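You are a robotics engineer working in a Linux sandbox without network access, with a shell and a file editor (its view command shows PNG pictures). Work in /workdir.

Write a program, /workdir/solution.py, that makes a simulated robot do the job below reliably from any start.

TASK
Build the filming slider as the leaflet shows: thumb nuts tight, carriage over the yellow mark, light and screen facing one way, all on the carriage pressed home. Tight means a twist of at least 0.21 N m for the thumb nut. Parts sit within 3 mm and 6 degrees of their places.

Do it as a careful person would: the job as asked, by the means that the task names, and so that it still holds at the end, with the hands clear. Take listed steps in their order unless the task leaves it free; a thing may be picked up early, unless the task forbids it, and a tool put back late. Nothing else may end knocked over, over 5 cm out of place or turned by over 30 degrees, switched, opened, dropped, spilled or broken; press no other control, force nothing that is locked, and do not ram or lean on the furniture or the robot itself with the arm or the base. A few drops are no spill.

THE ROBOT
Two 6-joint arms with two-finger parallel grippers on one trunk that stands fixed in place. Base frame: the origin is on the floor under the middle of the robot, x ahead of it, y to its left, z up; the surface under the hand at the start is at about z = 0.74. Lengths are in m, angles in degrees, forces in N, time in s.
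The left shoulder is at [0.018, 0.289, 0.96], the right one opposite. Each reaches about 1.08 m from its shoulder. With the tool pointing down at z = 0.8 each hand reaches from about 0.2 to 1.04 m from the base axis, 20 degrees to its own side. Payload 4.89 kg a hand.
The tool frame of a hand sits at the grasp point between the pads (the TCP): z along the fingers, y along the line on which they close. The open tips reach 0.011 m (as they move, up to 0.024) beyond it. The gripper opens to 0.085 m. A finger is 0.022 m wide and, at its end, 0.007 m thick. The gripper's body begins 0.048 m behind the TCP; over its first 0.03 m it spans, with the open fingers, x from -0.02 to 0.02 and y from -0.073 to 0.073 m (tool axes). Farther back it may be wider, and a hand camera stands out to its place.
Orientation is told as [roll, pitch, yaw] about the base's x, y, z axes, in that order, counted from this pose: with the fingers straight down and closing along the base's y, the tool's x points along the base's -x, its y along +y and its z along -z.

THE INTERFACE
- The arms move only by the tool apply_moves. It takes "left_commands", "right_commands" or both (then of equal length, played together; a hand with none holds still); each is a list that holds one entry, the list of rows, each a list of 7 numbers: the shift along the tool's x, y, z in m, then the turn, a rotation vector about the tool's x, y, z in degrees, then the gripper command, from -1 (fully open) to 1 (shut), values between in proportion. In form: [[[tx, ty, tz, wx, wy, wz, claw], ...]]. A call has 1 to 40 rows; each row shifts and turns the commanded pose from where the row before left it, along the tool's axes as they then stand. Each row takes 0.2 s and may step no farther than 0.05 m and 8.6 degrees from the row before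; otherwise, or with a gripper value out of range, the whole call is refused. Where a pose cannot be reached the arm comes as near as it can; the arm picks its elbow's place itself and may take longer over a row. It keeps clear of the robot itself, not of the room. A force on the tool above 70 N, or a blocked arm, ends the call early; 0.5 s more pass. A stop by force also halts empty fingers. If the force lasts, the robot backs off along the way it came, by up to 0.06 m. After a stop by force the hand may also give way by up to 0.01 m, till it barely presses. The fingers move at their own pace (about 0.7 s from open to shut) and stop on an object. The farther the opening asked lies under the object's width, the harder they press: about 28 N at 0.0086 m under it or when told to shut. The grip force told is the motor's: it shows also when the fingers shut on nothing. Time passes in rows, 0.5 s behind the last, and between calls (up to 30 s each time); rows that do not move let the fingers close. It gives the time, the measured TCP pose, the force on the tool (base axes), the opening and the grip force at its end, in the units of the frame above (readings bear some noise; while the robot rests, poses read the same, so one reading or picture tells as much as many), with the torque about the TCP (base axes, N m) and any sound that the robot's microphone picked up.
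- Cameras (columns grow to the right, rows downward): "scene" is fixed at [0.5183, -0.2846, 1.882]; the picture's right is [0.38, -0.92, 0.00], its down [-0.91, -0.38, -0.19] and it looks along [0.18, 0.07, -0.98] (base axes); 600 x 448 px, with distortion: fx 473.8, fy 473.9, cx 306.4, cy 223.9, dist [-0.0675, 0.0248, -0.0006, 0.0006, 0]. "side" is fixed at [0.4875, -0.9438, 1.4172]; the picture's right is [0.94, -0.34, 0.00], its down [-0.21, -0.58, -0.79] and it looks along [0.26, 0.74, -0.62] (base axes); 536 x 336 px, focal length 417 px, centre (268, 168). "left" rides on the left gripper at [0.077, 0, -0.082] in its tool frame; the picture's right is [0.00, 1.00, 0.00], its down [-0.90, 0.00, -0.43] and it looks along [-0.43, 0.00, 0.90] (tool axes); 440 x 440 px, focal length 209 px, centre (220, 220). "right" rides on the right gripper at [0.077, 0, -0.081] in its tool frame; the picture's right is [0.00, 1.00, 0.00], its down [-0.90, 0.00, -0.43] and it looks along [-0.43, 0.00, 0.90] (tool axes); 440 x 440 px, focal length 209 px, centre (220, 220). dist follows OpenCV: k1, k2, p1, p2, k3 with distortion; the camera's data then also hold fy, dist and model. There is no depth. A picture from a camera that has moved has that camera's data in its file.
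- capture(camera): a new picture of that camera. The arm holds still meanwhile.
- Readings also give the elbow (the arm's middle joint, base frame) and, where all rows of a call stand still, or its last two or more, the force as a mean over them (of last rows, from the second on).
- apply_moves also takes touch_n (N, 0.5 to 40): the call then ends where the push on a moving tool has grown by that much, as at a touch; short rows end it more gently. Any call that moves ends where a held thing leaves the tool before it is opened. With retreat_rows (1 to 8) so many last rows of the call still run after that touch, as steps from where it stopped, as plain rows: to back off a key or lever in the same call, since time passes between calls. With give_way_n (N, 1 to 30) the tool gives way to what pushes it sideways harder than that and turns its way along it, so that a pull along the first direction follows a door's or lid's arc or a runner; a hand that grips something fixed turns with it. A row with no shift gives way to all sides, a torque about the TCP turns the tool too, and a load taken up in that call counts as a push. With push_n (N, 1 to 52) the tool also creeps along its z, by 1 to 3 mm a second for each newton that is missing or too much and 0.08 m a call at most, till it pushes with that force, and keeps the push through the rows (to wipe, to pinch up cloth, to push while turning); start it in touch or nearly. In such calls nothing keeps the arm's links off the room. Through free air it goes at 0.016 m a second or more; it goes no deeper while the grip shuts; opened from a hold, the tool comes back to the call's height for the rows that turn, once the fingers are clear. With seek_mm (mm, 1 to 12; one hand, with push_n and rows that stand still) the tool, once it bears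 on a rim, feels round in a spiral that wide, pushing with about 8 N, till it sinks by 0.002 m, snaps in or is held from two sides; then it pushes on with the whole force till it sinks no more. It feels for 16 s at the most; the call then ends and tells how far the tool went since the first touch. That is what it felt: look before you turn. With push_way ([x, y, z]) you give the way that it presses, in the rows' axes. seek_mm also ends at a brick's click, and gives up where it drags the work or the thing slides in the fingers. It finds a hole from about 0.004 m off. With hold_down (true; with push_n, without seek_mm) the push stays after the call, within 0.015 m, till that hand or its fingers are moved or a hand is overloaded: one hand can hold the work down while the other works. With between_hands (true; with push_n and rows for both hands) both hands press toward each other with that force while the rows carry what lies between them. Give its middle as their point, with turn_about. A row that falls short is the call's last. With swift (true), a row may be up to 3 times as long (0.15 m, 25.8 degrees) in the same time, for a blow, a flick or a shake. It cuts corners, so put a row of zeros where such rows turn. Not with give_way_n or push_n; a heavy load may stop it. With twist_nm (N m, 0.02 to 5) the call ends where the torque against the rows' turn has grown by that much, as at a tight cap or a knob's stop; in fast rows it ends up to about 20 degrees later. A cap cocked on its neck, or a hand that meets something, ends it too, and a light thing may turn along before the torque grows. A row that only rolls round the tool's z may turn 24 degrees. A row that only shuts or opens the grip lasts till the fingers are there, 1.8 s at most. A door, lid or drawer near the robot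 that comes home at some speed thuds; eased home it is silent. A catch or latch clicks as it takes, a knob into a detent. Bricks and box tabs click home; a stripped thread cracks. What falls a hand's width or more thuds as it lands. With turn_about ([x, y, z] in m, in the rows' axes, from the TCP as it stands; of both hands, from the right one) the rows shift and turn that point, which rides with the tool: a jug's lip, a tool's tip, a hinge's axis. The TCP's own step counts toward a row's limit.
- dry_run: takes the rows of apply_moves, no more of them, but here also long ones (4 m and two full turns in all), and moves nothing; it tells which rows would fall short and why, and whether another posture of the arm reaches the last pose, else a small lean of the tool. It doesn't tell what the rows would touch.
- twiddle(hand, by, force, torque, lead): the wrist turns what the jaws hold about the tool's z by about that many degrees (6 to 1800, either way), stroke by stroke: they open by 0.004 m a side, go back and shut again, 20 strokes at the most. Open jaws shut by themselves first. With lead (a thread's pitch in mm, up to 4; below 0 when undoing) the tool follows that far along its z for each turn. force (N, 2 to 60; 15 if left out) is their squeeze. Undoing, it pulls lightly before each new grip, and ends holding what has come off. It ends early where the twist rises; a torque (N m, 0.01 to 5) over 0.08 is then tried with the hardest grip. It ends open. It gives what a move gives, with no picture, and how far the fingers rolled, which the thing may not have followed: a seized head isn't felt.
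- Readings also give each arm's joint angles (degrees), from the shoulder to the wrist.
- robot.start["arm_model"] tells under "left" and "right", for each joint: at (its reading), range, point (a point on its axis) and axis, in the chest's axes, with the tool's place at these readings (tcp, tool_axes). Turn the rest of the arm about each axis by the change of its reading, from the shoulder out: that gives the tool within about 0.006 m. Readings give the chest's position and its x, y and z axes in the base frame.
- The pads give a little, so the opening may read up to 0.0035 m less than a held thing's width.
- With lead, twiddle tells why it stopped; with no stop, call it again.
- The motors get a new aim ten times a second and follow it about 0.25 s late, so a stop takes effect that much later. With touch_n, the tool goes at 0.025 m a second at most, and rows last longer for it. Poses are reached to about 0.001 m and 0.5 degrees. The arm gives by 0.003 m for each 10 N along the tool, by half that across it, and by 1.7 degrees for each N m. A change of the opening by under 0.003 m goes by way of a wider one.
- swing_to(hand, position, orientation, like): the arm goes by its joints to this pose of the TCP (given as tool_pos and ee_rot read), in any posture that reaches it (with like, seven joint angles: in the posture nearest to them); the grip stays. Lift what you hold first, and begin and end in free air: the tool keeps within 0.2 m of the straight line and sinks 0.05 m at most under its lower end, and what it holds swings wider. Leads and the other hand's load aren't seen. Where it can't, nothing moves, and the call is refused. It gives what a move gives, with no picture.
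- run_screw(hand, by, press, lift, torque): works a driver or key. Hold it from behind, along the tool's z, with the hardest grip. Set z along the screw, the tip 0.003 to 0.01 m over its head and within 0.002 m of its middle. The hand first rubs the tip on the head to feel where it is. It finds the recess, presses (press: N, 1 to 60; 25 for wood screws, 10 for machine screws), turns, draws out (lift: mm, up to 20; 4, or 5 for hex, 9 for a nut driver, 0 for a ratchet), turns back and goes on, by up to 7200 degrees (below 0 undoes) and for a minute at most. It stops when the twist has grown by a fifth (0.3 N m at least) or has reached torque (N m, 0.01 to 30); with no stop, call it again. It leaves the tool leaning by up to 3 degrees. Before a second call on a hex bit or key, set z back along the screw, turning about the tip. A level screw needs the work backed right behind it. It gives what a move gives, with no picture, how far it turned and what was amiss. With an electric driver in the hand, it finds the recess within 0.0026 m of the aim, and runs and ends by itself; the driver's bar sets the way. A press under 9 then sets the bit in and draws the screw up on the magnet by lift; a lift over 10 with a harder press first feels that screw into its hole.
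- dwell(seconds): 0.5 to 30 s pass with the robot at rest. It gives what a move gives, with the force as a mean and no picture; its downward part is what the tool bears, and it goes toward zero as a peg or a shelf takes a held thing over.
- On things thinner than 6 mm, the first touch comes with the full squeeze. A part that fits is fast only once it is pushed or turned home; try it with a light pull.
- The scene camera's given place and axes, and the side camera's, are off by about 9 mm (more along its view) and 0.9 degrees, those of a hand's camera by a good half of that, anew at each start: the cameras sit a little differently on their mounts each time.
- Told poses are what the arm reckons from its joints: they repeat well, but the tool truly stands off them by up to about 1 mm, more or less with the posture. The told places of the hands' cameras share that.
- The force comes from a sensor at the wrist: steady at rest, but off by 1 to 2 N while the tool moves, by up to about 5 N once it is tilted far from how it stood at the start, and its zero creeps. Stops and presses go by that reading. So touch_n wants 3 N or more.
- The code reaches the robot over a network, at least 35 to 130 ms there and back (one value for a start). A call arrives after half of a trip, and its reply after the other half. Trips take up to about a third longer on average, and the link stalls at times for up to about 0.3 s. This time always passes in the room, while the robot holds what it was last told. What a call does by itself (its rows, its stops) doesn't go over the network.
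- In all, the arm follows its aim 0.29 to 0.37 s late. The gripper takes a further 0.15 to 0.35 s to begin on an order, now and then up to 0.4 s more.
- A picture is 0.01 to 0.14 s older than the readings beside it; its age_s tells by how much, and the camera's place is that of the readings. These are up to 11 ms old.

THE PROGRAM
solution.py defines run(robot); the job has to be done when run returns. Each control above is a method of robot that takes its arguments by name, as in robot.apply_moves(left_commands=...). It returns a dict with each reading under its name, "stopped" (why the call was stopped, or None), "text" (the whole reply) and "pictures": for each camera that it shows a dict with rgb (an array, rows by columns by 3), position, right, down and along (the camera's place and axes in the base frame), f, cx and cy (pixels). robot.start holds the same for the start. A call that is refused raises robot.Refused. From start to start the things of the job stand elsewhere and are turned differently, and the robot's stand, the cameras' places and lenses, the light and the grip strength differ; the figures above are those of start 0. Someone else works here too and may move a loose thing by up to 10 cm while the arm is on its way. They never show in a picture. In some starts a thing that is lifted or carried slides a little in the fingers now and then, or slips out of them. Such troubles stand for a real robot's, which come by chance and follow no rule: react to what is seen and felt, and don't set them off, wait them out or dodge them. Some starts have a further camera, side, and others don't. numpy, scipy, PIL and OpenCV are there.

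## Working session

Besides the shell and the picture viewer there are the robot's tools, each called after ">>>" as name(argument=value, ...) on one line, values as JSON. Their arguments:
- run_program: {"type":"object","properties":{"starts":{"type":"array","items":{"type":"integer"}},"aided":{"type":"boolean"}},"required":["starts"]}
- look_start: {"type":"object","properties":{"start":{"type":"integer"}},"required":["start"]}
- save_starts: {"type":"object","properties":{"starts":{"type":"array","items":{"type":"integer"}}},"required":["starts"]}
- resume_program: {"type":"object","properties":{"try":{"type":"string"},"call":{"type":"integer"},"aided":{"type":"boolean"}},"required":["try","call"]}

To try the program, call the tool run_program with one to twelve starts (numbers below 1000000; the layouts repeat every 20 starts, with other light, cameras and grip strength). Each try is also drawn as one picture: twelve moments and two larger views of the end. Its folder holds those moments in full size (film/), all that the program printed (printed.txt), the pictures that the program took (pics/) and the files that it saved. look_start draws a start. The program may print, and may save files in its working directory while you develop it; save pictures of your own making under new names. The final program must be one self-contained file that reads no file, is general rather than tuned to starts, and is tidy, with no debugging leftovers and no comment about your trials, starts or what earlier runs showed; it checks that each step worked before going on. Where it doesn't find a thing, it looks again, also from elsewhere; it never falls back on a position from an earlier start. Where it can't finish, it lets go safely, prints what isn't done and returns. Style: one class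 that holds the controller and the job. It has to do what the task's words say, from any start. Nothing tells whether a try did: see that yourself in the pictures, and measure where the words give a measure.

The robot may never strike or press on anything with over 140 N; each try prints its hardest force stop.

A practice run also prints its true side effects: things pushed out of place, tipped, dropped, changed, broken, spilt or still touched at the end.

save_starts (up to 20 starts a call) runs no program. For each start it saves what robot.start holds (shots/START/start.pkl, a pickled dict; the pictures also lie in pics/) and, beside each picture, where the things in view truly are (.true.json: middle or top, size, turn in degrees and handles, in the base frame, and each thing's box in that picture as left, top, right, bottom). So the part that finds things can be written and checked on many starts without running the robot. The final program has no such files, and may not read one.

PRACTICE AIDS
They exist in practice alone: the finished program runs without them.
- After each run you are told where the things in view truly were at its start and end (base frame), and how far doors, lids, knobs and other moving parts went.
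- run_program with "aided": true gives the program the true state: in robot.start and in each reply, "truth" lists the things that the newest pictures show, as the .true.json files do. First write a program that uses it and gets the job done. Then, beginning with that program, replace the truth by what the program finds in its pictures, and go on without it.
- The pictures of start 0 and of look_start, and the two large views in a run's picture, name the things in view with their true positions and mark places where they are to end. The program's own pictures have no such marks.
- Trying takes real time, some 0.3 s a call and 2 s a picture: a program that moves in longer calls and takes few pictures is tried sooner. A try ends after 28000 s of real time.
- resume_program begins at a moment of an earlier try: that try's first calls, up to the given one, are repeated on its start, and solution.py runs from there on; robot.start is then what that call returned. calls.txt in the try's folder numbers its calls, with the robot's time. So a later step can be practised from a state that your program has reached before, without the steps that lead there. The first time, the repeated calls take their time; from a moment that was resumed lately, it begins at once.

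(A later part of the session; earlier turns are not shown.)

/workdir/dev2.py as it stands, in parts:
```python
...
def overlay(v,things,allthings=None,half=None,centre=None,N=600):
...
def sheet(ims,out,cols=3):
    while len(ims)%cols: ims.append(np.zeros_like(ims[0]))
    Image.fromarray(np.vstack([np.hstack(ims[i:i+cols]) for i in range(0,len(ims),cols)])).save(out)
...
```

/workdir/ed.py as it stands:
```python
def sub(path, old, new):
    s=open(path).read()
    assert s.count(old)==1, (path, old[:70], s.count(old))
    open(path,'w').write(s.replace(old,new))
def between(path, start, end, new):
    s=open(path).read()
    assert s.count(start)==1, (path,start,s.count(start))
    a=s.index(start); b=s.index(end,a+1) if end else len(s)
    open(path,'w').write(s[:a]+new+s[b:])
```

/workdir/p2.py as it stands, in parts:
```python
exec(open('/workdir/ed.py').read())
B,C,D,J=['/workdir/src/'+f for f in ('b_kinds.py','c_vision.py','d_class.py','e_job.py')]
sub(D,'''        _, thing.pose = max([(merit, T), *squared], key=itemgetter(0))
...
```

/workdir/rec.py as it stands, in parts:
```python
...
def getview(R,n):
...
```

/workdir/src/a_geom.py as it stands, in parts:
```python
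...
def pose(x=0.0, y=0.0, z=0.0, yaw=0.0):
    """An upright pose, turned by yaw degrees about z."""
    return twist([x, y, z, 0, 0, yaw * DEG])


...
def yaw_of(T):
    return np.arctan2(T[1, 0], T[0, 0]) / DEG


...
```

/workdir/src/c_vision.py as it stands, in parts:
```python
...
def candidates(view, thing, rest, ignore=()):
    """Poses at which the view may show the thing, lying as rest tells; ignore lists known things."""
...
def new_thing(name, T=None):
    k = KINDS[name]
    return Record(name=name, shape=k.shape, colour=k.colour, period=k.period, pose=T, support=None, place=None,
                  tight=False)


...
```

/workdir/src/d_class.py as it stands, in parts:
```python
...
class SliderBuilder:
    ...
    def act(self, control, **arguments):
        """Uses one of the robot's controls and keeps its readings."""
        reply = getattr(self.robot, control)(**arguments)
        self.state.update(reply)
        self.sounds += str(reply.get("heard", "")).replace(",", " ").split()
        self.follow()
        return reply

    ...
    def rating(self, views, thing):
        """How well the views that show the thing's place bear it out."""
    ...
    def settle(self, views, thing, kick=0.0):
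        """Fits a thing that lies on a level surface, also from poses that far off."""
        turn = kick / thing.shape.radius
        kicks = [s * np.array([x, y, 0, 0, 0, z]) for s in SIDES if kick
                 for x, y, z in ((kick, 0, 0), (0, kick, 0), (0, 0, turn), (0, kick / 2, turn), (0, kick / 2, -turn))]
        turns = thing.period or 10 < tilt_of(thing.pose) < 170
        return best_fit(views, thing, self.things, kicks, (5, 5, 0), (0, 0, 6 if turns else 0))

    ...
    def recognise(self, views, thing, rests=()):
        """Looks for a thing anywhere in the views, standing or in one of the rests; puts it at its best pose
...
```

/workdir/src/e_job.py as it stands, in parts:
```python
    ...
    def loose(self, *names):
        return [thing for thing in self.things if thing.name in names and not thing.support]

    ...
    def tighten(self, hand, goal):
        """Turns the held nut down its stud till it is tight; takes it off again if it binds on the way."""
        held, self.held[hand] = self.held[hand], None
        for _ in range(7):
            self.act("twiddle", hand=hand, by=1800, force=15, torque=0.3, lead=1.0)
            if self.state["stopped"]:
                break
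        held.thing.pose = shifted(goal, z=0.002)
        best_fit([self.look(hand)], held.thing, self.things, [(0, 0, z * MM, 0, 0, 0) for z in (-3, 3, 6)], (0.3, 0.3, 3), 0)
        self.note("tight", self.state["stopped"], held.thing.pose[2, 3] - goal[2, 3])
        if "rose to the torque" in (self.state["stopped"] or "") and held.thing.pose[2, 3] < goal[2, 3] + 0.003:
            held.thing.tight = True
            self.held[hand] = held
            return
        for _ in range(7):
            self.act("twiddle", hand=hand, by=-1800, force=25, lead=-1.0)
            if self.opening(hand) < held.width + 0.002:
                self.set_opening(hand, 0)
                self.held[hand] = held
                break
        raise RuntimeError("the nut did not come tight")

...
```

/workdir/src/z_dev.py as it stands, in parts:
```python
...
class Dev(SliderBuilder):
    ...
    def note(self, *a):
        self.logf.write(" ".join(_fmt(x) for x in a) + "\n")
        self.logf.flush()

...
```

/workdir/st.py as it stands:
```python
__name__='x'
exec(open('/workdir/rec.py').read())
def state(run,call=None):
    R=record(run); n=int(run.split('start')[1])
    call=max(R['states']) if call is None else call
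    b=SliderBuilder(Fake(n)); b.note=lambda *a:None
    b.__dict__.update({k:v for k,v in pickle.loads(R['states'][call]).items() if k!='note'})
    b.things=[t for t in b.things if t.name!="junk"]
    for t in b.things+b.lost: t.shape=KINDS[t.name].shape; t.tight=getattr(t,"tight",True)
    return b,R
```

>>> run_program(starts=[0,7,8,10,12,13,14,15])

```text
start 0: the program ran to its end; ended at 3268 s after 518 calls; force stops 0; side effects: none; picture: runs/022_start0/film.png
truly, at the start (base frame, m): slider bed middle [0.796, -0.123, 0.77], turned -95.0 degrees; rail saddle middle [0.949, 0.248, 0.75], turned 88.0 degrees; carbon rail middle [0.62, -0.104, 0.751], turned -95.0 degrees; rail clamp middle [0.648, -0.318, 0.746], turned 86.0 degrees; rail saddle middle [0.836, 0.281, 0.75], turned 8.0 degrees; carbon rail middle [0.659, -0.107, 0.751], turned -95.0 degrees; rail clamp middle [0.732, -0.401, 0.746], turned -22.0 degrees; slider carriage middle [0.78, 0.137, 0.755], turned 91.0 degrees; phone middle [0.87, -0.414, 0.779], turned -108.0 degrees; thumb nut middle [0.676, 0.143, 0.748], turned 92.0 degrees; thumb nut middle [0.629, -0.412, 0.748], turned 180.0 degrees; riser block middle [0.718, 0.232, 0.758], turned 63.0 degrees; phone cradle middle [0.835, -0.578, 0.791], turned 11.0 degrees; top bar middle [0.898, -0.139, 0.751], turned -88.0 degrees; mini light panel middle [0.927, 0.075, 0.766], turned 105.0 degrees; microphone middle [0.924, 0.372, 0.768], turned -68.0 degrees
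truly, at the end (base frame, m): slider bed middle [0.794, -0.122, 0.77], turned -95.0 degrees; rail saddle middle [0.783, -0.276, 0.763], turned 86.0 degrees; carbon rail middle [0.767, -0.119, 0.772], turned -94.0 degrees; rail clamp middle [0.806, 0.032, 0.782], turned 89.0 degrees; rail saddle middle [0.806, 0.032, 0.763], turned 85.0 degrees; carbon rail middle [0.823, -0.123, 0.772], turned -95.0 degrees; rail clamp middle [0.782, -0.277, 0.782], turned -93.0 degrees; slider carriage middle [0.78, 0.137, 0.755], turned 91.0 degrees; phone middle [0.87, -0.414, 0.779], turned -108.0 degrees; thumb nut middle [0.677, 0.142, 0.748], turned 96.0 degrees; thumb nut middle [0.629, -0.412, 0.748], turned 180.0 degrees; riser block middle [0.718, 0.232, 0.758], turned 63.0 degrees; phone cradle middle [0.835, -0.578, 0.791], turned 11.0 degrees; top bar middle [0.898, -0.139, 0.751], turned -88.0 degrees; mini light panel middle [0.927, 0.075, 0.766], turned 105.0 degrees; microphone middle [0.924, 0.372, 0.768], turned -68.0 degrees
Mishap: the nut did not come tight
Mishap: the nut did not come tight
Mishap: the nut did not come tight
Mishap: the nut did not come tight
Mishap: the nut did not come tight
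Mishap: the nut did not come tight
Not done: gave up after 6 attempts; still to put on: nut, nut, carriage, riser, cradle, phone, bar, light, microphone, windscreen
built 6 calls 518 cpu 131 []

start 7: the program ran to its end; ended at 2751 s after 487 calls; force stops 0; side effects: none; picture: runs/022_start7/film.png
truly, at the start (base frame, m): slider bed middle [0.697, -0.076, 0.77], turned -87.0 degrees; rail saddle middle [0.56, 0.146, 0.75], turned 95.0 degrees; carbon rail middle [0.549, -0.062, 0.751], turned -87.0 degrees; rail clamp middle [0.489, -0.257, 0.746], turned -12.0 degrees; rail saddle middle [0.511, 0.331, 0.75], turned 102.0 degrees; carbon rail middle [0.589, -0.06, 0.751], turned -87.0 degrees; rail clamp middle [0.609, -0.299, 0.746], turned -83.0 degrees; slider carriage middle [0.695, 0.263, 0.755], turned -92.0 degrees; phone middle [0.821, -0.368, 0.779], turned -111.0 degrees; thumb nut middle [0.681, 0.367, 0.748], turned -49.0 degrees; thumb nut middle [0.576, -0.371, 0.748], turned -91.0 degrees; riser block middle [0.529, 0.245, 0.758], turned 10.0 degrees; phone cradle middle [0.723, -0.412, 0.791], turned -101.0 degrees; top bar middle [0.818, -0.115, 0.751], turned 75.0 degrees; mini light panel middle [0.854, 0.307, 0.766], turned -161.0 degrees; microphone middle [0.903, 0.191, 0.768], turned -57.0 degrees
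truly, at the end (base frame, m): slider bed middle [0.693, -0.076, 0.77], turned -85.0 degrees; rail saddle middle [0.679, 0.08, 0.763], turned 95.0 degrees; carbon rail middle [0.665, -0.08, 0.772], turned -85.0 degrees; rail clamp middle [0.706, -0.23, 0.782], turned -85.0 degrees; rail saddle middle [0.705, -0.229, 0.763], turned 95.0 degrees; carbon rail middle [0.72, -0.074, 0.772], turned -85.0 degrees; rail clamp middle [0.68, 0.078, 0.782], turned -83.0 degrees; slider carriage middle [0.695, 0.263, 0.755], turned -92.0 degrees; phone middle [0.821, -0.368, 0.779], turned -111.0 degrees; thumb nut middle [0.656, 0.413, 0.748], turned 36.0 degrees; thumb nut middle [0.576, -0.371, 0.748], turned -91.0 degrees; riser block middle [0.529, 0.245, 0.758], turned 10.0 degrees; phone cradle middle [0.723, -0.412, 0.791], turned -101.0 degrees; top bar middle [0.818, -0.115, 0.751], turned 75.0 degrees; mini light panel middle [0.854, 0.307, 0.766], turned -161.0 degrees; microphone middle [0.903, 0.191, 0.768], turned -57.0 degrees
Mishap: the nut did not come tight
Mishap: the nut is not where it was
Mishap: the nut did not come tight
Mishap: the nut did not come tight
Mishap: the nut did not come tight
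Mishap: the nut did not come tight
Not done: gave up after 6 attempts; still to put on: nut, nut, carriage, riser, cradle, phone, bar, light, microphone, windscreen
built 6 calls 487 cpu 135 []

start 8: the program ran to its end; ended at 3166 s after 505 calls; force stops 0; side effects: none; picture: runs/022_start8/film.png
truly, at the start (base frame, m): slider bed middle [0.621, -0.041, 0.77], turned -91.0 degrees; rail saddle middle [0.512, 0.241, 0.75], turned -80.0 degrees; carbon rail middle [0.453, -0.03, 0.751], turned -94.0 degrees; rail clamp middle [0.658, -0.372, 0.746], turned 21.0 degrees; rail saddle middle [0.5, 0.382, 0.75], turned 176.0 degrees; carbon rail middle [0.493, -0.032, 0.751], turned -94.0 degrees; rail clamp middle [0.479, -0.332, 0.746], turned -60.0 degrees; slider carriage middle [0.598, 0.434, 0.755], turned 78.0 degrees; phone middle [0.755, -0.342, 0.779], turned -113.0 degrees; thumb nut middle [0.444, 0.322, 0.748], turned -38.0 degrees; thumb nut middle [0.5, -0.457, 0.748], turned 145.0 degrees; riser block middle [0.789, 0.441, 0.758], turned 64.0 degrees; phone cradle middle [0.579, -0.346, 0.791], turned -86.0 degrees; top bar middle [0.727, -0.141, 0.751], turned -99.0 degrees; mini light panel middle [0.756, 0.027, 0.766], turned 82.0 degrees; microphone middle [0.689, 0.205, 0.768], turned 177.0 degrees
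truly, at the end (base frame, m): slider bed middle [0.62, -0.04, 0.77], turned -90.0 degrees; rail saddle middle [0.62, -0.195, 0.763], turned -90.0 degrees; carbon rail middle [0.593, -0.04, 0.772], turned -90.0 degrees; rail clamp middle [0.62, -0.195, 0.782], turned 90.0 degrees; rail saddle middle [0.621, 0.115, 0.763], turned 90.0 degrees; carbon rail middle [0.649, -0.039, 0.772], turned -90.0 degrees; rail clamp middle [0.621, 0.114, 0.782], turned -89.0 degrees; slider carriage middle [0.598, 0.434, 0.755], turned 78.0 degrees; phone middle [0.755, -0.342, 0.779], turned -113.0 degrees; thumb nut middle [0.446, 0.324, 0.748], turned -47.0 degrees; thumb nut middle [0.5, -0.457, 0.748], turned 145.0 degrees; riser block middle [0.789, 0.441, 0.758], turned 64.0 degrees; phone cradle middle [0.579, -0.346, 0.791], turned -86.0 degrees; top bar middle [0.727, -0.141, 0.751], turned -99.0 degrees; mini light panel middle [0.756, 0.027, 0.766], turned 82.0 degrees; microphone middle [0.689, 0.205, 0.768], turned 177.0 degrees
Mishap: the nut did not come tight
Mishap: the nut did not come tight
Mishap: the nut did not come tight
Mishap: the nut did not come tight
Mishap: the nut did not come tight
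Mishap: the nut did not come tight
Not done: gave up after 6 attempts; still to put on: nut, nut, carriage, riser, cradle, phone, bar, light, microphone, windscreen
built 6 calls 505 cpu 120 []

start 10: the program ran to its end; ended at 3459 s after 613 calls; force stops 0; side effects: none; picture: runs/022_start10/film.png
truly, at the start (base frame, m): slider bed middle [0.607, -0.005, 0.77], turned -84.0 degrees; rail saddle middle [0.442, 0.258, 0.75], turned 65.0 degrees; carbon rail middle [0.443, -0.078, 0.751], turned -86.0 degrees; rail clamp middle [0.382, -0.176, 0.746], turned -176.0 degrees; rail saddle middle [0.614, 0.395, 0.75], turned 62.0 degrees; carbon rail middle [0.483, -0.075, 0.751], turned -86.0 degrees; rail clamp middle [0.406, -0.358, 0.746], turned 17.0 degrees; slider carriage middle [0.629, 0.283, 0.755], turned 105.0 degrees; phone middle [0.706, -0.321, 0.779], turned -52.0 degrees; thumb nut middle [0.393, 0.336, 0.748], turned -154.0 degrees; thumb nut middle [0.518, -0.296, 0.748], turned -139.0 degrees; riser block middle [0.403, 0.447, 0.758], turned 93.0 degrees; phone cradle middle [0.588, -0.33, 0.791], turned -98.0 degrees; top bar middle [0.721, 0.0, 0.751], turned -84.0 degrees; mini light panel middle [0.457, 0.171, 0.766], turned -115.0 degrees; microphone middle [0.482, 0.365, 0.768], turned 43.0 degrees
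truly, at the end (base frame, m): slider bed middle [0.605, -0.004, 0.77], turned -83.0 degrees; rail saddle middle [0.586, 0.15, 0.763], turned -83.0 degrees; carbon rail middle [0.577, -0.009, 0.772], turned -83.0 degrees; rail clamp middle [0.586, 0.15, 0.782], turned -81.0 degrees; rail saddle middle [0.623, -0.158, 0.763], turned 97.0 degrees; carbon rail middle [0.633, -0.001, 0.772], turned -83.0 degrees; rail clamp middle [0.623, -0.157, 0.782], turned 97.0 degrees; slider carriage middle [0.629, 0.283, 0.755], turned 105.0 degrees; phone middle [0.706, -0.321, 0.779], turned -52.0 degrees; thumb nut middle [0.397, 0.336, 0.748], turned 144.0 degrees; thumb nut middle [0.518, -0.296, 0.748], turned -139.0 degrees; riser block middle [0.403, 0.447, 0.758], turned 93.0 degrees; phone cradle middle [0.588, -0.33, 0.791], turned -98.0 degrees; top bar middle [0.721, 0.0, 0.751], turned -84.0 degrees; mini light panel middle [0.457, 0.171, 0.766], turned -115.0 degrees; microphone middle [0.482, 0.365, 0.768], turned 43.0 degrees
Mishap: the saddle slipped out of the fingers
Mishap: the nut did not come tight
Mishap: the nut did not come tight
Mishap: the nut did not come tight
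Mishap: the nut did not come tight
Mishap: the nut did not come tight
Mishap: the nut did not come tight
Not done: gave up after 6 attempts; still to put on: nut, nut, carriage, riser, cradle, phone, bar, light, microphone, windscreen
built 6 calls 613 cpu 189 []

start 12: the program ran to its end; ended at 3097 s after 501 calls; force stops 0; side effects: none; picture: runs/022_start12/film.png
truly, at the start (base frame, m): slider bed middle [0.678, -0.009, 0.77], turned -89.0 degrees; rail saddle middle [0.702, 0.479, 0.75], turned 54.0 degrees; carbon rail middle [0.498, 0.003, 0.751], turned -87.0 degrees; rail clamp middle [0.686, -0.266, 0.746], turned 168.0 degrees; rail saddle middle [0.884, 0.389, 0.75], turned 161.0 degrees; carbon rail middle [0.538, 0.005, 0.751], turned -87.0 degrees; rail clamp middle [0.596, -0.302, 0.746], turned -117.0 degrees; slider carriage middle [0.683, 0.252, 0.755], turned 153.0 degrees; phone middle [0.819, -0.274, 0.779], turned -120.0 degrees; thumb nut middle [0.506, 0.374, 0.748], turned 175.0 degrees; thumb nut middle [0.567, -0.435, 0.748], turned 92.0 degrees; riser block middle [0.59, 0.443, 0.758], turned 65.0 degrees; phone cradle middle [0.761, -0.49, 0.791], turned -87.0 degrees; top bar middle [0.817, -0.006, 0.751], turned -98.0 degrees; mini light panel middle [0.795, 0.226, 0.766], turned -23.0 degrees; microphone middle [0.809, 0.168, 0.768], turned -85.0 degrees
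truly, at the end (base frame, m): slider bed middle [0.675, -0.008, 0.77], turned -88.0 degrees; rail saddle middle [0.672, 0.147, 0.763], turned 92.0 degrees; carbon rail middle [0.648, -0.01, 0.772], turned -88.0 degrees; rail clamp middle [0.68, -0.163, 0.782], turned 92.0 degrees; rail saddle middle [0.68, -0.163, 0.763], turned 92.0 degrees; carbon rail middle [0.704, -0.009, 0.772], turned -88.0 degrees; rail clamp middle [0.671, 0.147, 0.782], turned -86.0 degrees; slider carriage middle [0.683, 0.252, 0.755], turned 153.0 degrees; phone middle [0.819, -0.274, 0.779], turned -120.0 degrees; thumb nut middle [0.502, 0.373, 0.748], turned 165.0 degrees; thumb nut middle [0.567, -0.435, 0.748], turned 92.0 degrees; riser block middle [0.59, 0.443, 0.758], turned 65.0 degrees; phone cradle middle [0.761, -0.49, 0.791], turned -87.0 degrees; top bar middle [0.817, -0.006, 0.751], turned -98.0 degrees; mini light panel middle [0.795, 0.226, 0.766], turned -23.0 degrees; microphone middle [0.809, 0.168, 0.768], turned -85.0 degrees
Mishap: the nut did not come tight
Mishap: the nut did not come tight
Mishap: the nut did not come tight
Mishap: the nut did not come tight
Mishap: the nut did not come tight
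Mishap: the nut did not come tight
Not done: gave up after 6 attempts; still to put on: nut, nut, carriage, riser, cradle, phone, bar, light, microphone, windscreen
built 6 calls 501 cpu 127 []

start 13: the program ran to its end; ended at 2738 s after 451 calls; force stops 0; side effects: none; picture: runs/022_start13/film.png
truly, at the start (base frame, m): slider bed middle [0.63, -0.177, 0.77], turned -95.0 degrees; rail saddle middle [0.487, 0.099, 0.75], turned -96.0 degrees; carbon rail middle [0.479, -0.144, 0.751], turned -91.0 degrees; rail clamp middle [0.516, -0.452, 0.746], turned -2.0 degrees; rail saddle middle [0.605, 0.14, 0.75], turned 62.0 degrees; carbon rail middle [0.519, -0.145, 0.751], turned -91.0 degrees; rail clamp middle [0.53, -0.576, 0.746], turned 107.0 degrees; slider carriage middle [0.628, 0.327, 0.755], turned 44.0 degrees; phone middle [0.692, -0.448, 0.779], turned -92.0 degrees; thumb nut middle [0.706, 0.229, 0.748], turned 95.0 degrees; thumb nut middle [0.46, -0.361, 0.748], turned -29.0 degrees; riser block middle [0.699, 0.121, 0.758], turned -33.0 degrees; phone cradle middle [0.625, -0.465, 0.791], turned -90.0 degrees; top bar middle [0.768, -0.223, 0.751], turned 98.0 degrees; mini light panel middle [0.757, -0.021, 0.766], turned -77.0 degrees; microphone middle [0.484, 0.212, 0.768], turned 174.0 degrees
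truly, at the end (base frame, m): slider bed middle [0.628, -0.175, 0.77], turned -94.0 degrees; rail saddle middle [0.617, -0.329, 0.763], turned -94.0 degrees; carbon rail middle [0.601, -0.174, 0.772], turned -94.0 degrees; rail clamp middle [0.617, -0.33, 0.782], turned 87.0 degrees; rail saddle middle [0.64, -0.02, 0.763], turned 86.0 degrees; carbon rail middle [0.657, -0.176, 0.772], turned -94.0 degrees; rail clamp middle [0.64, -0.021, 0.782], turned 89.0 degrees; slider carriage middle [0.628, 0.327, 0.755], turned 44.0 degrees; phone middle [0.692, -0.448, 0.779], turned -92.0 degrees; thumb nut middle [0.708, 0.228, 0.748], turned 154.0 degrees; thumb nut middle [0.46, -0.361, 0.748], turned -29.0 degrees; riser block middle [0.699, 0.121, 0.758], turned -33.0 degrees; phone cradle middle [0.625, -0.465, 0.791], turned -90.0 degrees; top bar middle [0.768, -0.223, 0.751], turned 98.0 degrees; mini light panel middle [0.757, -0.021, 0.766], turned -77.0 degrees; microphone middle [0.484, 0.212, 0.768], turned 174.0 degrees
Mishap: the nut did not come tight
Mishap: the nut did not come tight
Mishap: the nut did not come tight
Mishap: the nut did not come tight
Mishap: the nut did not come tight
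Mishap: the nut slipped out of the fingers
Not done: gave up after 6 attempts; still to put on: nut, nut, carriage, riser, cradle, phone, bar, light, microphone, windscreen
built 6 calls 451 cpu 128 []

start 14: the program ran to its end; ended at 2937 s after 500 calls; force stops 0; side effects: none; picture: runs/022_start14/film.png
truly, at the start (base frame, m): slider bed middle [0.651, -0.154, 0.77], turned -88.0 degrees; rail saddle middle [0.548, 0.075, 0.75], turned -98.0 degrees; carbon rail middle [0.468, -0.133, 0.751], turned -97.0 degrees; rail clamp middle [0.5, -0.373, 0.746], turned 91.0 degrees; rail saddle middle [0.547, 0.204, 0.75], turned 102.0 degrees; carbon rail middle [0.508, -0.138, 0.751], turned -97.0 degrees; rail clamp middle [0.448, -0.538, 0.746], turned 178.0 degrees; slider carriage middle [0.819, 0.151, 0.755], turned -8.0 degrees; phone middle [0.734, -0.458, 0.779], turned -77.0 degrees; thumb nut middle [0.454, 0.263, 0.748], turned 103.0 degrees; thumb nut middle [0.677, -0.623, 0.748], turned 162.0 degrees; riser block middle [0.646, 0.136, 0.758], turned -38.0 degrees; phone cradle middle [0.57, -0.515, 0.791], turned -175.0 degrees; top bar middle [0.778, -0.201, 0.751], turned -90.0 degrees; mini light panel middle [0.762, 0.263, 0.766], turned -64.0 degrees; microphone middle [0.636, 0.32, 0.768], turned 56.0 degrees
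truly, at the end (base frame, m): slider bed middle [0.649, -0.153, 0.77], turned -87.0 degrees; rail saddle middle [0.656, -0.307, 0.763], turned -87.0 degrees; carbon rail middle [0.621, -0.154, 0.772], turned -87.0 degrees; rail clamp middle [0.642, 0.001, 0.782], turned 95.0 degrees; rail saddle middle [0.642, 0.001, 0.763], turned 93.0 degrees; carbon rail middle [0.677, -0.151, 0.772], turned -87.0 degrees; rail clamp middle [0.657, -0.307, 0.782], turned -86.0 degrees; slider carriage middle [0.819, 0.151, 0.755], turned -8.0 degrees; phone middle [0.734, -0.458, 0.779], turned -77.0 degrees; thumb nut middle [0.629, 0.067, 0.748], turned -106.0 degrees; thumb nut middle [0.677, -0.623, 0.748], turned 162.0 degrees; riser block middle [0.646, 0.136, 0.758], turned -38.0 degrees; phone cradle middle [0.57, -0.515, 0.791], turned -177.0 degrees; top bar middle [0.778, -0.201, 0.751], turned -90.0 degrees; mini light panel middle [0.762, 0.263, 0.766], turned -64.0 degrees; microphone middle [0.636, 0.32, 0.768], turned 56.0 degrees
Mishap: no hand can take the rail to its place
Mishap: the nut did not come tight
Mishap: the nut did not come tight
Mishap: the nut did not come tight
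Mishap: the nut did not come tight
Mishap: the nut slipped out of the fingers
Mishap: the nut did not come tight
Not done: gave up after 6 attempts; still to put on: nut, nut, carriage, riser, cradle, phone, bar, light, microphone, windscreen
built 6 calls 500 cpu 223 []

start 15: the program ran to its end; ended at 3250 s after 532 calls; force stops 0; side effects: none; picture: runs/022_start15/film.png
truly, at the start (base frame, m): slider bed middle [0.736, -0.113, 0.77], turned -90.0 degrees; rail saddle middle [0.649, 0.386, 0.75], turned 80.0 degrees; carbon rail middle [0.581, -0.085, 0.751], turned -87.0 degrees; rail clamp middle [0.581, -0.353, 0.746], turned -73.0 degrees; rail saddle middle [0.661, 0.244, 0.75], turned 128.0 degrees; carbon rail middle [0.621, -0.083, 0.751], turned -87.0 degrees; rail clamp middle [0.607, -0.494, 0.746], turned 177.0 degrees; slider carriage middle [0.741, 0.137, 0.755], turned -94.0 degrees; phone middle [0.86, -0.397, 0.779], turned -122.0 degrees; thumb nut middle [0.86, 0.373, 0.748], turned -140.0 degrees; thumb nut middle [0.552, -0.523, 0.748], turned 137.0 degrees; riser block middle [0.919, 0.288, 0.758], turned -156.0 degrees; phone cradle middle [0.715, -0.476, 0.791], turned -128.0 degrees; top bar middle [0.871, -0.046, 0.751], turned -102.0 degrees; mini light panel middle [0.858, 0.134, 0.766], turned -153.0 degrees; microphone middle [0.953, 0.086, 0.768], turned -153.0 degrees
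truly, at the end (base frame, m): slider bed middle [0.735, -0.112, 0.77], turned -90.0 degrees; rail saddle middle [0.735, 0.043, 0.763], turned 90.0 degrees; carbon rail middle [0.708, -0.111, 0.772], turned -89.0 degrees; rail clamp middle [0.735, 0.043, 0.782], turned -87.0 degrees; rail saddle middle [0.737, -0.266, 0.763], turned 91.0 degrees; carbon rail middle [0.764, -0.11, 0.772], turned -89.0 degrees; rail clamp middle [0.737, -0.266, 0.782], turned -89.0 degrees; slider carriage middle [0.741, 0.137, 0.755], turned -94.0 degrees; phone middle [0.86, -0.397, 0.779], turned -122.0 degrees; thumb nut middle [0.863, 0.372, 0.748], turned -136.0 degrees; thumb nut middle [0.552, -0.523, 0.748], turned 137.0 degrees; riser block middle [0.919, 0.288, 0.758], turned -156.0 degrees; phone cradle middle [0.715, -0.476, 0.791], turned -128.0 degrees; top bar middle [0.871, -0.046, 0.751], turned -102.0 degrees; mini light panel middle [0.858, 0.134, 0.766], turned -153.0 degrees; microphone middle [0.953, 0.086, 0.768], turned -153.0 degrees
Mishap: the nut did not come tight
Mishap: the nut did not come tight
Mishap: the nut did not come tight
Mishap: the nut did not come tight
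Mishap: the nut did not come tight
Mishap: the nut did not come tight
Not done: gave up after 6 attempts; still to put on: nut, nut, carriage, riser, cradle, phone, bar, light, microphone, windscreen
built 6 calls 532 cpu 126 []
```

```bash
cd /workdir && grep -h "^tight" runs/022_start*/log.txt | cut -c1-330 | head -12; grep -n "STEP nut" -A60 runs/022_start8/log.txt | head -90 | cut -c1-330
```

```text
tight None -0.0004712
tight None -0.0009712
tight None -0.0006897
tight None -0.0006526
tight None -0.0002332
tight None -0.000623
tight None -0.0007547
tight None -0.0004512
tight None -0.0006761
tight None -0.0006725
tight None -0.001089
tight None -0.0007245
328:STEP nut left (-1.328e-15 5.21e-14 1.054e-13) 5.747
329-   #179 337.6 apply r 21  (0.4182 -0.6583 1.039) F (-0.3 0.4 -0.5) T (-0.02 -0.01 -0.01) w 0.0851 0 
330-   #180 341.7 apply l 17  (0.4452 0.3232 0.8509) F (-0.4 0.9 0.1) T (-0.14 -0.08 -0.01) w 0.0851 0.1 
331-   #181 look left 
332-sight nut 0.6254 (0.9198 90)
333-   #182 344.0 apply l 7  (0.4442 0.3227 0.7911) F (-0.5 1.5 0) T (-0.21 -0.07 -0.02) w 0.0385 0 
334-   #183 look left 
335-sight nut 0.6153 (0.8877 90)
336-   #184 345.1 apply l 1  (0.4443 0.3226 0.7857) F (-0.5 0.4 0.7) T (-0.05 -0.08 -0.02) w 0.0385 0 
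337-   #185 346.6 apply l 4 {'touch_n': 7} (0.4443 0.3224 0.7706) F (-1 0.7 0.8) T (-0.11 -0.15 -0.04) w 0.0385 0 
338-   #186 347.5 apply l 1  (0.4447 0.3236 0.7694) F (-0.5 0.4 0.5) T (-0.06 -0.1 -0.01) w 0.0385 0 
339-   #187 349.0 apply l 2  (0.4447 0.3235 0.7694) F (-0.7 0.7 -0.2) T (-0.1 -0.15 -0.03) w 0.0276 25.9 
340-   #188 look left 
341-match (0.7709 67)
342-grasped 0.0276 [-1.28 0.29 0.01 | -0.00 -0.00 0.00] [-0.08 -0.17 -0.01 | 0.03 -0.41 0.30]
343-   #189 350.8 apply l 5  (0.4445 0.3234 0.8039) F (-0.9 0.9 -0.7) T (-0.12 -0.15 -0.04) w 0.0276 25.7 
344-   #190 353.9 apply l 12  (0.6244 0.1128 0.8606) F (-1 1.3 0.1) T (-0.2 -0.16 -0.02) w 0.0276 25.6 
345-   #191 355.6 apply l 5  (0.6252 0.114 0.8482) F (-1 0.8 0.3) T (-0.13 -0.16 -0.03) w 0.0276 25.5 
346-   #192 look left 
347-hold 0.8745 [0.00 -0.00 0.00 | -0.00 0.00 -0.00]
348-bed [-0.52 0.12 0.20 | 0.01 -0.03 0.03] (0.8035 336)
349-gauge 0.8912
350-hover [0.10 0.26 31.78 | 0.30 0.07 -0.27]
351-   #193 357.7 apply l 5  (0.6254 0.1139 0.8379) F (-0.6 0.6 0.5) T (-0.08 -0.12 -0.03) w 0.0276 25.7 
352-   #194 look left 
353-hold 0.8595 [-0.01 0.00 -0.01 | -0.00 0.00 0.00]
354-bed [-0.18 0.11 0.44 | 0.01 -0.01 0.04] (0.7456 289)
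355-gauge 0.8658
356-hover [0.22 0.24 21.13 | -0.19 0.14 0.19]
357-   #195 359.2 apply l 3  (0.6252 0.1136 0.835) F (-0.8 0.9 0.4) T (-0.14 -0.14 -0.02) w 0.0276 25.8 
358-near [0.57 0.29 18.22 | 0.31 0.05 -0.31]
359-   #196 360.3 apply l 2  (0.6251 0.114 0.834) F (-0.5 0.4 -0.1) T (-0.06 -0.09 -0.01) w 0.0276 25.8 
360-near [0.32 -0.10 17.23 | -0.26 -0.25 0.10]
361-   #197 365.4 apply l 32 {'touch_n': 3.5} (0.6252 0.1145 0.8231) F (-1.4 0.5 -0.3) T (-0.07 -0.1 0) w 0.0276 25.4 stopped in row 23 (left hand): the force on the tool changed by as muc
362-down [-0.23 0.00 6.33 | -0.24 -0.15 0.10] ()
363-   #198 366.7 apply l 3  (0.6252 0.1145 0.8231) F (-0.9 0.5 0.3) T (-0.02 -0.13 0.01) w 0.0276 25.2 
364-   #199 368.0 apply l 3  (0.6252 0.1145 0.823) F (-1 0.9 3) T (-0.05 -0.11 0) w 0.0276 25.7 
365-pressed True 3.1 [-0.27 0.06 6.23 | -0.12 -0.07 0.20] ()
366-felt True 3.1 [-0.27 0.06 6.23 | -0.12 -0.07 0.20] ()
367-   #200 433.8 twidd l 0 {'by': 1800, 'force': 15, 'torque': 0.3, 'lead': 1.0} (0.6242 0.1145 0.8204) F (-0.5 0.8 0.5) T (-0.13 -0.1 -0.02) w 0.0413 0 
368-      >  (fingers rolled: 1060.0 strokes: 7)
369-   #201 497.2 twidd l 0 {'by': 1800, 'force': 15, 'torque': 0.3, 'lead': 1.0} (0.6239 0.1148 0.8192) F (-0.4 0.7 0.6) T (-0.09 -0.08 -0.04) w 0.0413 0 
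370-      >  (fingers rolled: 900.0 strokes: 6)
371-   #202 533.8 twidd l 0 {'by': 1800, 'force': 15, 'torque': 0.3, 'lead': 1.0} (0.6239 0.115 0.8193) F (-0.9 1.2 0.6) T (-0.15 -0.16 -0.05) w 0.0416 0.2 the twist at the wrist rose to the torque asked for
372-      >  (fingers rolled: 253.0 strokes: 4 stopped: the twist at the wrist rose to the torque asked for)
373-   #203 look left 
374-tight None -0.0008879
375-   #204 597.7 twidd l 0 {'by': -1800, 'force': 25, 'lead': -1.0} (0.6239 0.1147 0.8212) F (-0.3 1.4 0.8) T (-0.22 -0.06 -0.03) w 0.0413 0 
376-      >  (fingers rolled: -721.0 strokes: 6)
377-   #205 662.6 twidd l 0 {'by': -1800, 'force': 25, 'lead': -1.0} (0.6235 0.1153 0.8226) F (-1.1 1.1 0.9) T (-0.14 -0.21 -0.01) w 0.0413 0 
378-      >  (fingers rolled: -720.0 strokes: 5)
379-   #206 726.5 twidd l 0 {'by': -1800, 'force': 25, 'lead': -1.0} (0.6235 0.1155 0.825) F (-1 0.6 0.8) T (-0.09 -0.16 0) w 0.0413 0 
380-      >  (fingers rolled: -720.0 strokes: 5)
381-   #207 744.9 twidd l 0 {'by': -1800, 'force': 25, 'lead': -1.0} (0.624 0.1152 0.8304) F (-1 1.4 -0.1) T (-0.22 -0.15 -0.04) w 0.0269 25.8 it has come off its thread and is still held
382-      >  (fingers rolled: -180.0 strokes: 2 stopped: it has come off its thread and is still held)
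383-MISHAP the nut did not come tight
384-CHECKPOINT 207
385-   #208 749.1 apply l 18  (0.6237 0.1142 0.92) F (-0.5 1.3 -0.4) T (-0.16 -0.09 -0.03) w 0.0269 25.9 
386-   #209 754.5 apply l 23  (0.4457 0.3237 0.8198) F (-1.1 1.5 0.9) T (-0.21 -0.18 -0.02) w 0.0269 26 
387-   #210 look left 
388-hold 0.3722 [0.02 0.00 0.01 | -0.00 -0.00 -0.00]
--
424:STEP nut left (2.191e-14 7.501e-14 1.414e-13) 5.752
425-   #232 801.8 apply r 19  (0.4182 -0.6579 1.04) F (-0.5 0.7 0.8) T (-0.04 -0.03 -0.03) w 0.0851 0 
426-   #233 805.9 apply l 17  (0.4452 0.3238 0.8503) F (-0.8 1.3 0.4) T (-0.18 -0.15 0) w 0.0851 0 
427-   #234 look left 
428-sight nut 0.6206 (0.9158 90)
429-   #235 808.1 apply l 6  (0.4455 0.324 0.7909) F (-0.8 1.5 1.1) T (-0.22 -0.14 -0.01) w 0.0385 0.2 
430-   #236 look left 
431-sight nut 0.6141 (0.8803 89)
432-   #237 809.4 apply l 2  (0.4457 0.3248 0.786) F (-1.5 2.1 0.4) T (-0.31 -0.24 -0.01) w 0.0385 0.2 
433-   #238 810.9 apply l 4 {'touch_n': 7} (0.446 0.3246 0.7698) F (-1 1.5 0.9) T (-0.2 -0.17 -0.03) w 0.0385 0.1 
434-   #239 811.8 apply l 1  (0.4449 0.324 0.7687) F (-0.4 1.4 0.9) T (-0.2 -0.07 0) w 0.0385 0 
435-   #240 813.5 apply l 2  (0.4448 0.324 0.7686) F (-0.8 1.5 1) T (-0.21 -0.13 -0.01) w 0.028 25.9 
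436-   #241 look left 
437-match (0.744 67)
438-grasped 0.028 [0.25 -0.26 -0.00 | -0.00 -0.00 0.00] [-0.17 0.31 0.76 | -0.30 0.05 0.18]
439-   #242 815.3 apply l 5  (0.4441 0.324 0.8039) F (-1.4 1.8 -0.8) T (-0.25 -0.23 -0.03) w 0.028 25.9 
440-   #243 818.4 apply l 12  (0.6252 0.1151 0.8586) F (-0.9 1.9 0.4) T (-0.27 -0.14 -0.02) w 0.028 25.4 
441-   #244 820.1 apply l 5  (0.6241 0.1143 0.8468) F (-1.1 1.7 0.4) T (-0.23 -0.17 -0.01) w 0.028 25.6 
442-   #245 look left 
443-hold 0.864 [-0.00 -0.01 -0.00 | -0.00 0.00 0.00]
444-bed [0.18 0.20 0.25 | 0.00 0.00 0.04] (0.8098 340)
445-gauge 0.894
446-hover [-0.02 -0.08 31.21 | -0.08 0.11 0.21]
447-   #246 821.9 apply l 4  (0.6243 0.1143 0.8367) F (-1 1.6 1) T (-0.22 -0.16 0.01) w 0.028 26 
448-   #247 look left 
449-hold 0.8426 [-0.01 -0.01 -0.01 | -0.00 0.00 0.00]
450-bed [-0.13 0.25 0.26 | 0.02 -0.01 0.08] (0.7202 298)
451-gauge 0.8473
```

```bash
cd /workdir && cat > p3.py <<'E'
exec(open('/workdir/ed.py').read())
B,C,D,J=['/workdir/src/'+f for f in ('b_kinds.py','c_vision.py','d_class.py','e_job.py')]
sub(J,'''            self.act("twiddle", hand=hand, by=1800, force=15, torque=0.3, lead=1.0)
            if self.state["stopped"]:
                break
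''','''            stop = self.act("twiddle", hand=hand, by=1800, force=15, torque=0.3, lead=1.0)["stopped"] or ""
            if stop:
                break
''')
sub(J,'''self.note("tight", self.state["stopped"],''','''self.note("tight", stop,''')
sub(J,'''in (self.state["stopped"] or "") and held.thing.pose''','''in stop and held.thing.pose''')
E
python3 p3.py; grep -h "stopped: " runs/022_start*/log.txt | sed 's/.*stopped: //' | sort | uniq -c; grep -v "^   " runs/022_start14/log.txt | grep -v "^hold\|^match\|^grasped\|^near\|^hover\|^gauge\|^bed\|^down\|^pressed\|^felt" | sed -n 1,85p | cut -c1-170; grep -h "^tight" runs/022_start*/log.txt | awk '{print $3}' | sort -g | sed -n '1p;$p'
```

```text
     45 it has come off its thread and is still held)
     45 the twist at the wrist rose to the torque asked for)
calibrated (0.8229 0.8892 0.6767 0.8314 0.7755 0.7947 0.8946 0.8373 0.7899 0.7376 0.8043 0.8433 0.8319 0.854)
found rail 0.5806
found rail 0.3609
found cradle 0.5481
found phone 0.4986
found carriage 0.7318
found bar 0.4891
found saddle 0.6095
found saddle 0.5573
found clamp 0.7855
found clamp 0.7025
found riser 0.558
found windscreen 0.4037
found light 0.3321
found microphone 0.5211
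found nut 0.6725
found nut 0.6643
CHECKPOINT 30
STEP saddle right (-7.786 1.382e-12 1.099e-12) 6.577
sight saddle 0.5802 (0.8985 271)
sight saddle 0.5461 (0.8388 293)
placed saddle [0.05 0.12 -0.61 | 0.09 -0.12 0.26] (0.8066 252)
CHECKPOINT 58
STEP saddle left (11.78 4.639e-13 1.078e-12) 6.372
sight saddle 0.4933 (0.7956 273)
sight saddle 0.479 (0.753 277)
placed saddle [0.02 0.31 -0.57 | -0.27 0.28 0.10] (0.7418 250)
CHECKPOINT 86
STEP rail right (82.87 -5.617e-12 2.524e-14) 3.163
sight rail 0.6489 (0.9632 178)
sight rail 0.5662 (0.9249 152)
sight rail 0.4496 (0.8886 106)
placed rail [-0.19 -0.23 -0.95 | 0.03 0.71 0.09] (0.9171 150)
CHECKPOINT 114
MISHAP no hand can take the rail to its place
CHECKPOINT 114
review bed 0.8251
review rail 0.1305
review cradle 0.5196
review phone 0.5523
review carriage 0.7188
review bar 0.4533
review clamp 0.7561
review clamp 0.7124
review riser 0.5336
review windscreen 0.4094
review light 0.3225
review microphone 0.4896
review nut 0.5934
review nut 0.6371
hunt rail 0.2492 (0.474 -0.135 0.7473) (1.124 0.2694 0.7442)
located 0.656 0.8792 (0.4678 -0.132 0.7513) (-1.146e-14 -1.911e-18 1) 0.004
found rail 0.318
STEP rail right (82.99 -6.496e-13 -1.095e-16) 3.179
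sight rail 0.6076 (0.9391 178)
sight rail 0.5717 (0.9324 152)
sight rail 0.4414 (0.9136 106)
placed rail [-0.13 -0.12 -0.53 | 0.02 0.39 0.11] (0.9201 150)
CHECKPOINT 164
STEP clamp right (0.6677 -2.484e-13 6.696e-13) 6.358
sight clamp 0.6825 (0.969 129)
sight clamp 0.7011 (0.9791 143)
placed clamp [-0.02 0.38 -0.51 | 0.20 0.08 0.27] (0.9157 125)
CHECKPOINT 191
STEP clamp right (-91.92 -32 -5.405e-13) 44.01
sight clamp 0.722 (0.9993 112)
sight clamp 0.697 (0.9599 114)
placed clamp [0.14 0.22 -0.22 | 0.03 -0.03 0.34] (0.9589 112)
CHECKPOINT 220
STEP nut left (8.522e-16 3.51e-14 1.69e-14) 5.941
sight nut 0.5818 (0.9031 89)
sight nut 0.5644 (0.7981 89)
tight None -0.0003686
MISHAP the nut did not come tight
CHECKPOINT 250
SLID 0.12
put down [-0.71 -0.07 0.95 | -0.04 0.14 -0.10]
review bed 0.7783
review cradle 0.5197
review phone 0.5204
review carriage 0.7233
review bar 0.438
review riser 0.5152
review windscreen 0.4204
review light 0.3239
-0.001159
-0.0001946
```

```bash
cd /workdir && for r in 7 10 13 14; do echo == $r; grep -v "^   " runs/022_start$r/log.txt | grep "MISHAP\|hunt\|located\|RELAY\|SLID" | grep -v "did not come tight" | cut -c1-170; done; grep -h "^placed" runs/022_start*/log.txt | sort | awk '{printf "%s %s %s %s | %s %s %s %s\n",$2,$3,$4,$5,$7,$8,$9,$10}' | column -c 200
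```

```text
== 7
SLID 0.12
MISHAP the nut is not where it was
hunt nut 0.6933 (0.6568 0.4119 0.7399) (0.6798 0.3673 0.7399)
located 0.73 0.9244 (0.6568 0.412 0.7482) (1.371e-16 -3.415e-16 1) 4.874e-14
SLID 0.12
SLID 0.12
SLID 0.12
SLID 0.12
== 10
MISHAP the saddle slipped out of the fingers
hunt saddle 0 (0.6261 -0.1581 0.8294) (0.6261 -0.1581 0.8294)
located 0.6928 0.8486 (0.6265 -0.1219 0.765) (-0.1513 0.001189 -0.9885) 0.01301
RELAY saddle right (-0.257 -22.43 -8.7) (-3.508e-15 67.5 -1.053e-14) (2 180 157.5 3) 5.912 (0.5209 -0.1188) (0 1 6.123e-17)
hunt saddle 0 (0.5218 -0.1185 0.7851) (0.5218 -0.1185 0.7851)
located 0.4921 0.8419 (0.5313 -0.118 0.7851) (5.672e-15 1 1.544e-14) 1.722e-13
RELAY saddle right (2.406 -60 3.145e-13) (45 30 0) (0 0 30 -1.5) 2.475 (0.7108 -0.2088) (0 0 1)
SLID 0.12
hunt saddle 0 (0.7101 -0.2093 0.7399) (0.7101 -0.2093 0.7399)
located 0.5919 0.8147 (0.7103 -0.2088 0.7498) (-7.23e-17 3.43e-15 1) 4.755e-13
SLID 0.12
SLID 0.12
SLID 0.12
SLID 0.12
SLID 0.12
SLID 0.12
SLID 0.12
SLID 0.12
== 13
SLID 0.12
SLID 0.12
SLID 0.12
SLID 0.12
MISHAP the nut slipped out of the fingers
== 14
MISHAP no hand can take the rail to its place
hunt rail 0.2492 (0.474 -0.135 0.7473) (1.124 0.2694 0.7442)
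located 0.656 0.8792 (0.4678 -0.132 0.7513) (-1.146e-14 -1.911e-18 1) 0.004
SLID 0.12
SLID 0.12
SLID 0.12
MISHAP the nut slipped out of the fingers
hunt nut 0.2353 (0.4118 0.4114 0.7537) (0.6432 0.001416 0.8517)
located 0.1102 0.3535 (0.2635 0.3946 0.7599) (0.9078 0.3882 -0.1586) 0.004981
located 0.5279 0.8256 (0.6429 0.001709 0.8022) (-0.01386 -0.01778 0.9997) 0.05349
RELAY nut left (-9.911 0.04665 -1.291) (-60 7.017e-15 0) (0 0 0 9) 4.95 (0.6285 0.0668) (0 0 1)
hunt nut 0 (0.6291 0.06623 0.7402) (0.6291 0.06623 0.7402)
located 0.6594 0.8791 (0.6291 0.06614 0.7485) (4.889e-16 3.872e-16 1) 2.576e-14
SLID 0.12bash: column: command not found
```

```bash
cd /workdir && cat > t31.py <<'E'
exec(open('st.py').read())
b,R=state('022_start14',30)
ns=list(R['by'])[:14]
vs=[getview(R,n)[0] for n in ns]
rails=b.loose('rail'); print([r.pose[:3,3] for r in rails])
b.things=[t for t in b.things if t.name in('bed','leaflet','prop')]+[rails[0]]
t=new_thing('rail'); rest=pose(z=b.table+0.004)
for n,v in zip(ns,vs):
    print(n,[(round(s,2),T[:2,3].round(3).tolist(),round(yaw_of(T))) for s,T in candidates(v,t,rest,b.things)])
t.pose=pose(0.468,-0.133,b.table+0.004,-97); b.settle(vs,t); print(b.rating(vs,t))
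print(b.recognise(vs,t),t.pose[:3,3])
ims=[overlay(v,rails,b.things,half=220,centre=np.array([220,220]),N=400) for v in vs[:8]]
sheet(ims,'/workdir/v/r.png',4)
E
python3 t31.py
```

```text
[array([ 0.51, -0.14,  0.74]), array([1.12, 0.27, 0.74])]
3 [(0.52, [0.478, -0.07], 82)]
4 [(0.74, [0.47, -0.135], 82)]
7 []
9 []
11 [(0.59, [0.472, -0.133], 82)]
13 []
15 []
17 []
20 []
22 [(0.43, [0.958, -0.8], 0)]
24 [(0.46, [0.478, -0.075], 84)]
26 []
28 []
30 []
0.4124668170324898
0.4130233028336249 [ 0.47 -0.13  0.74]
```

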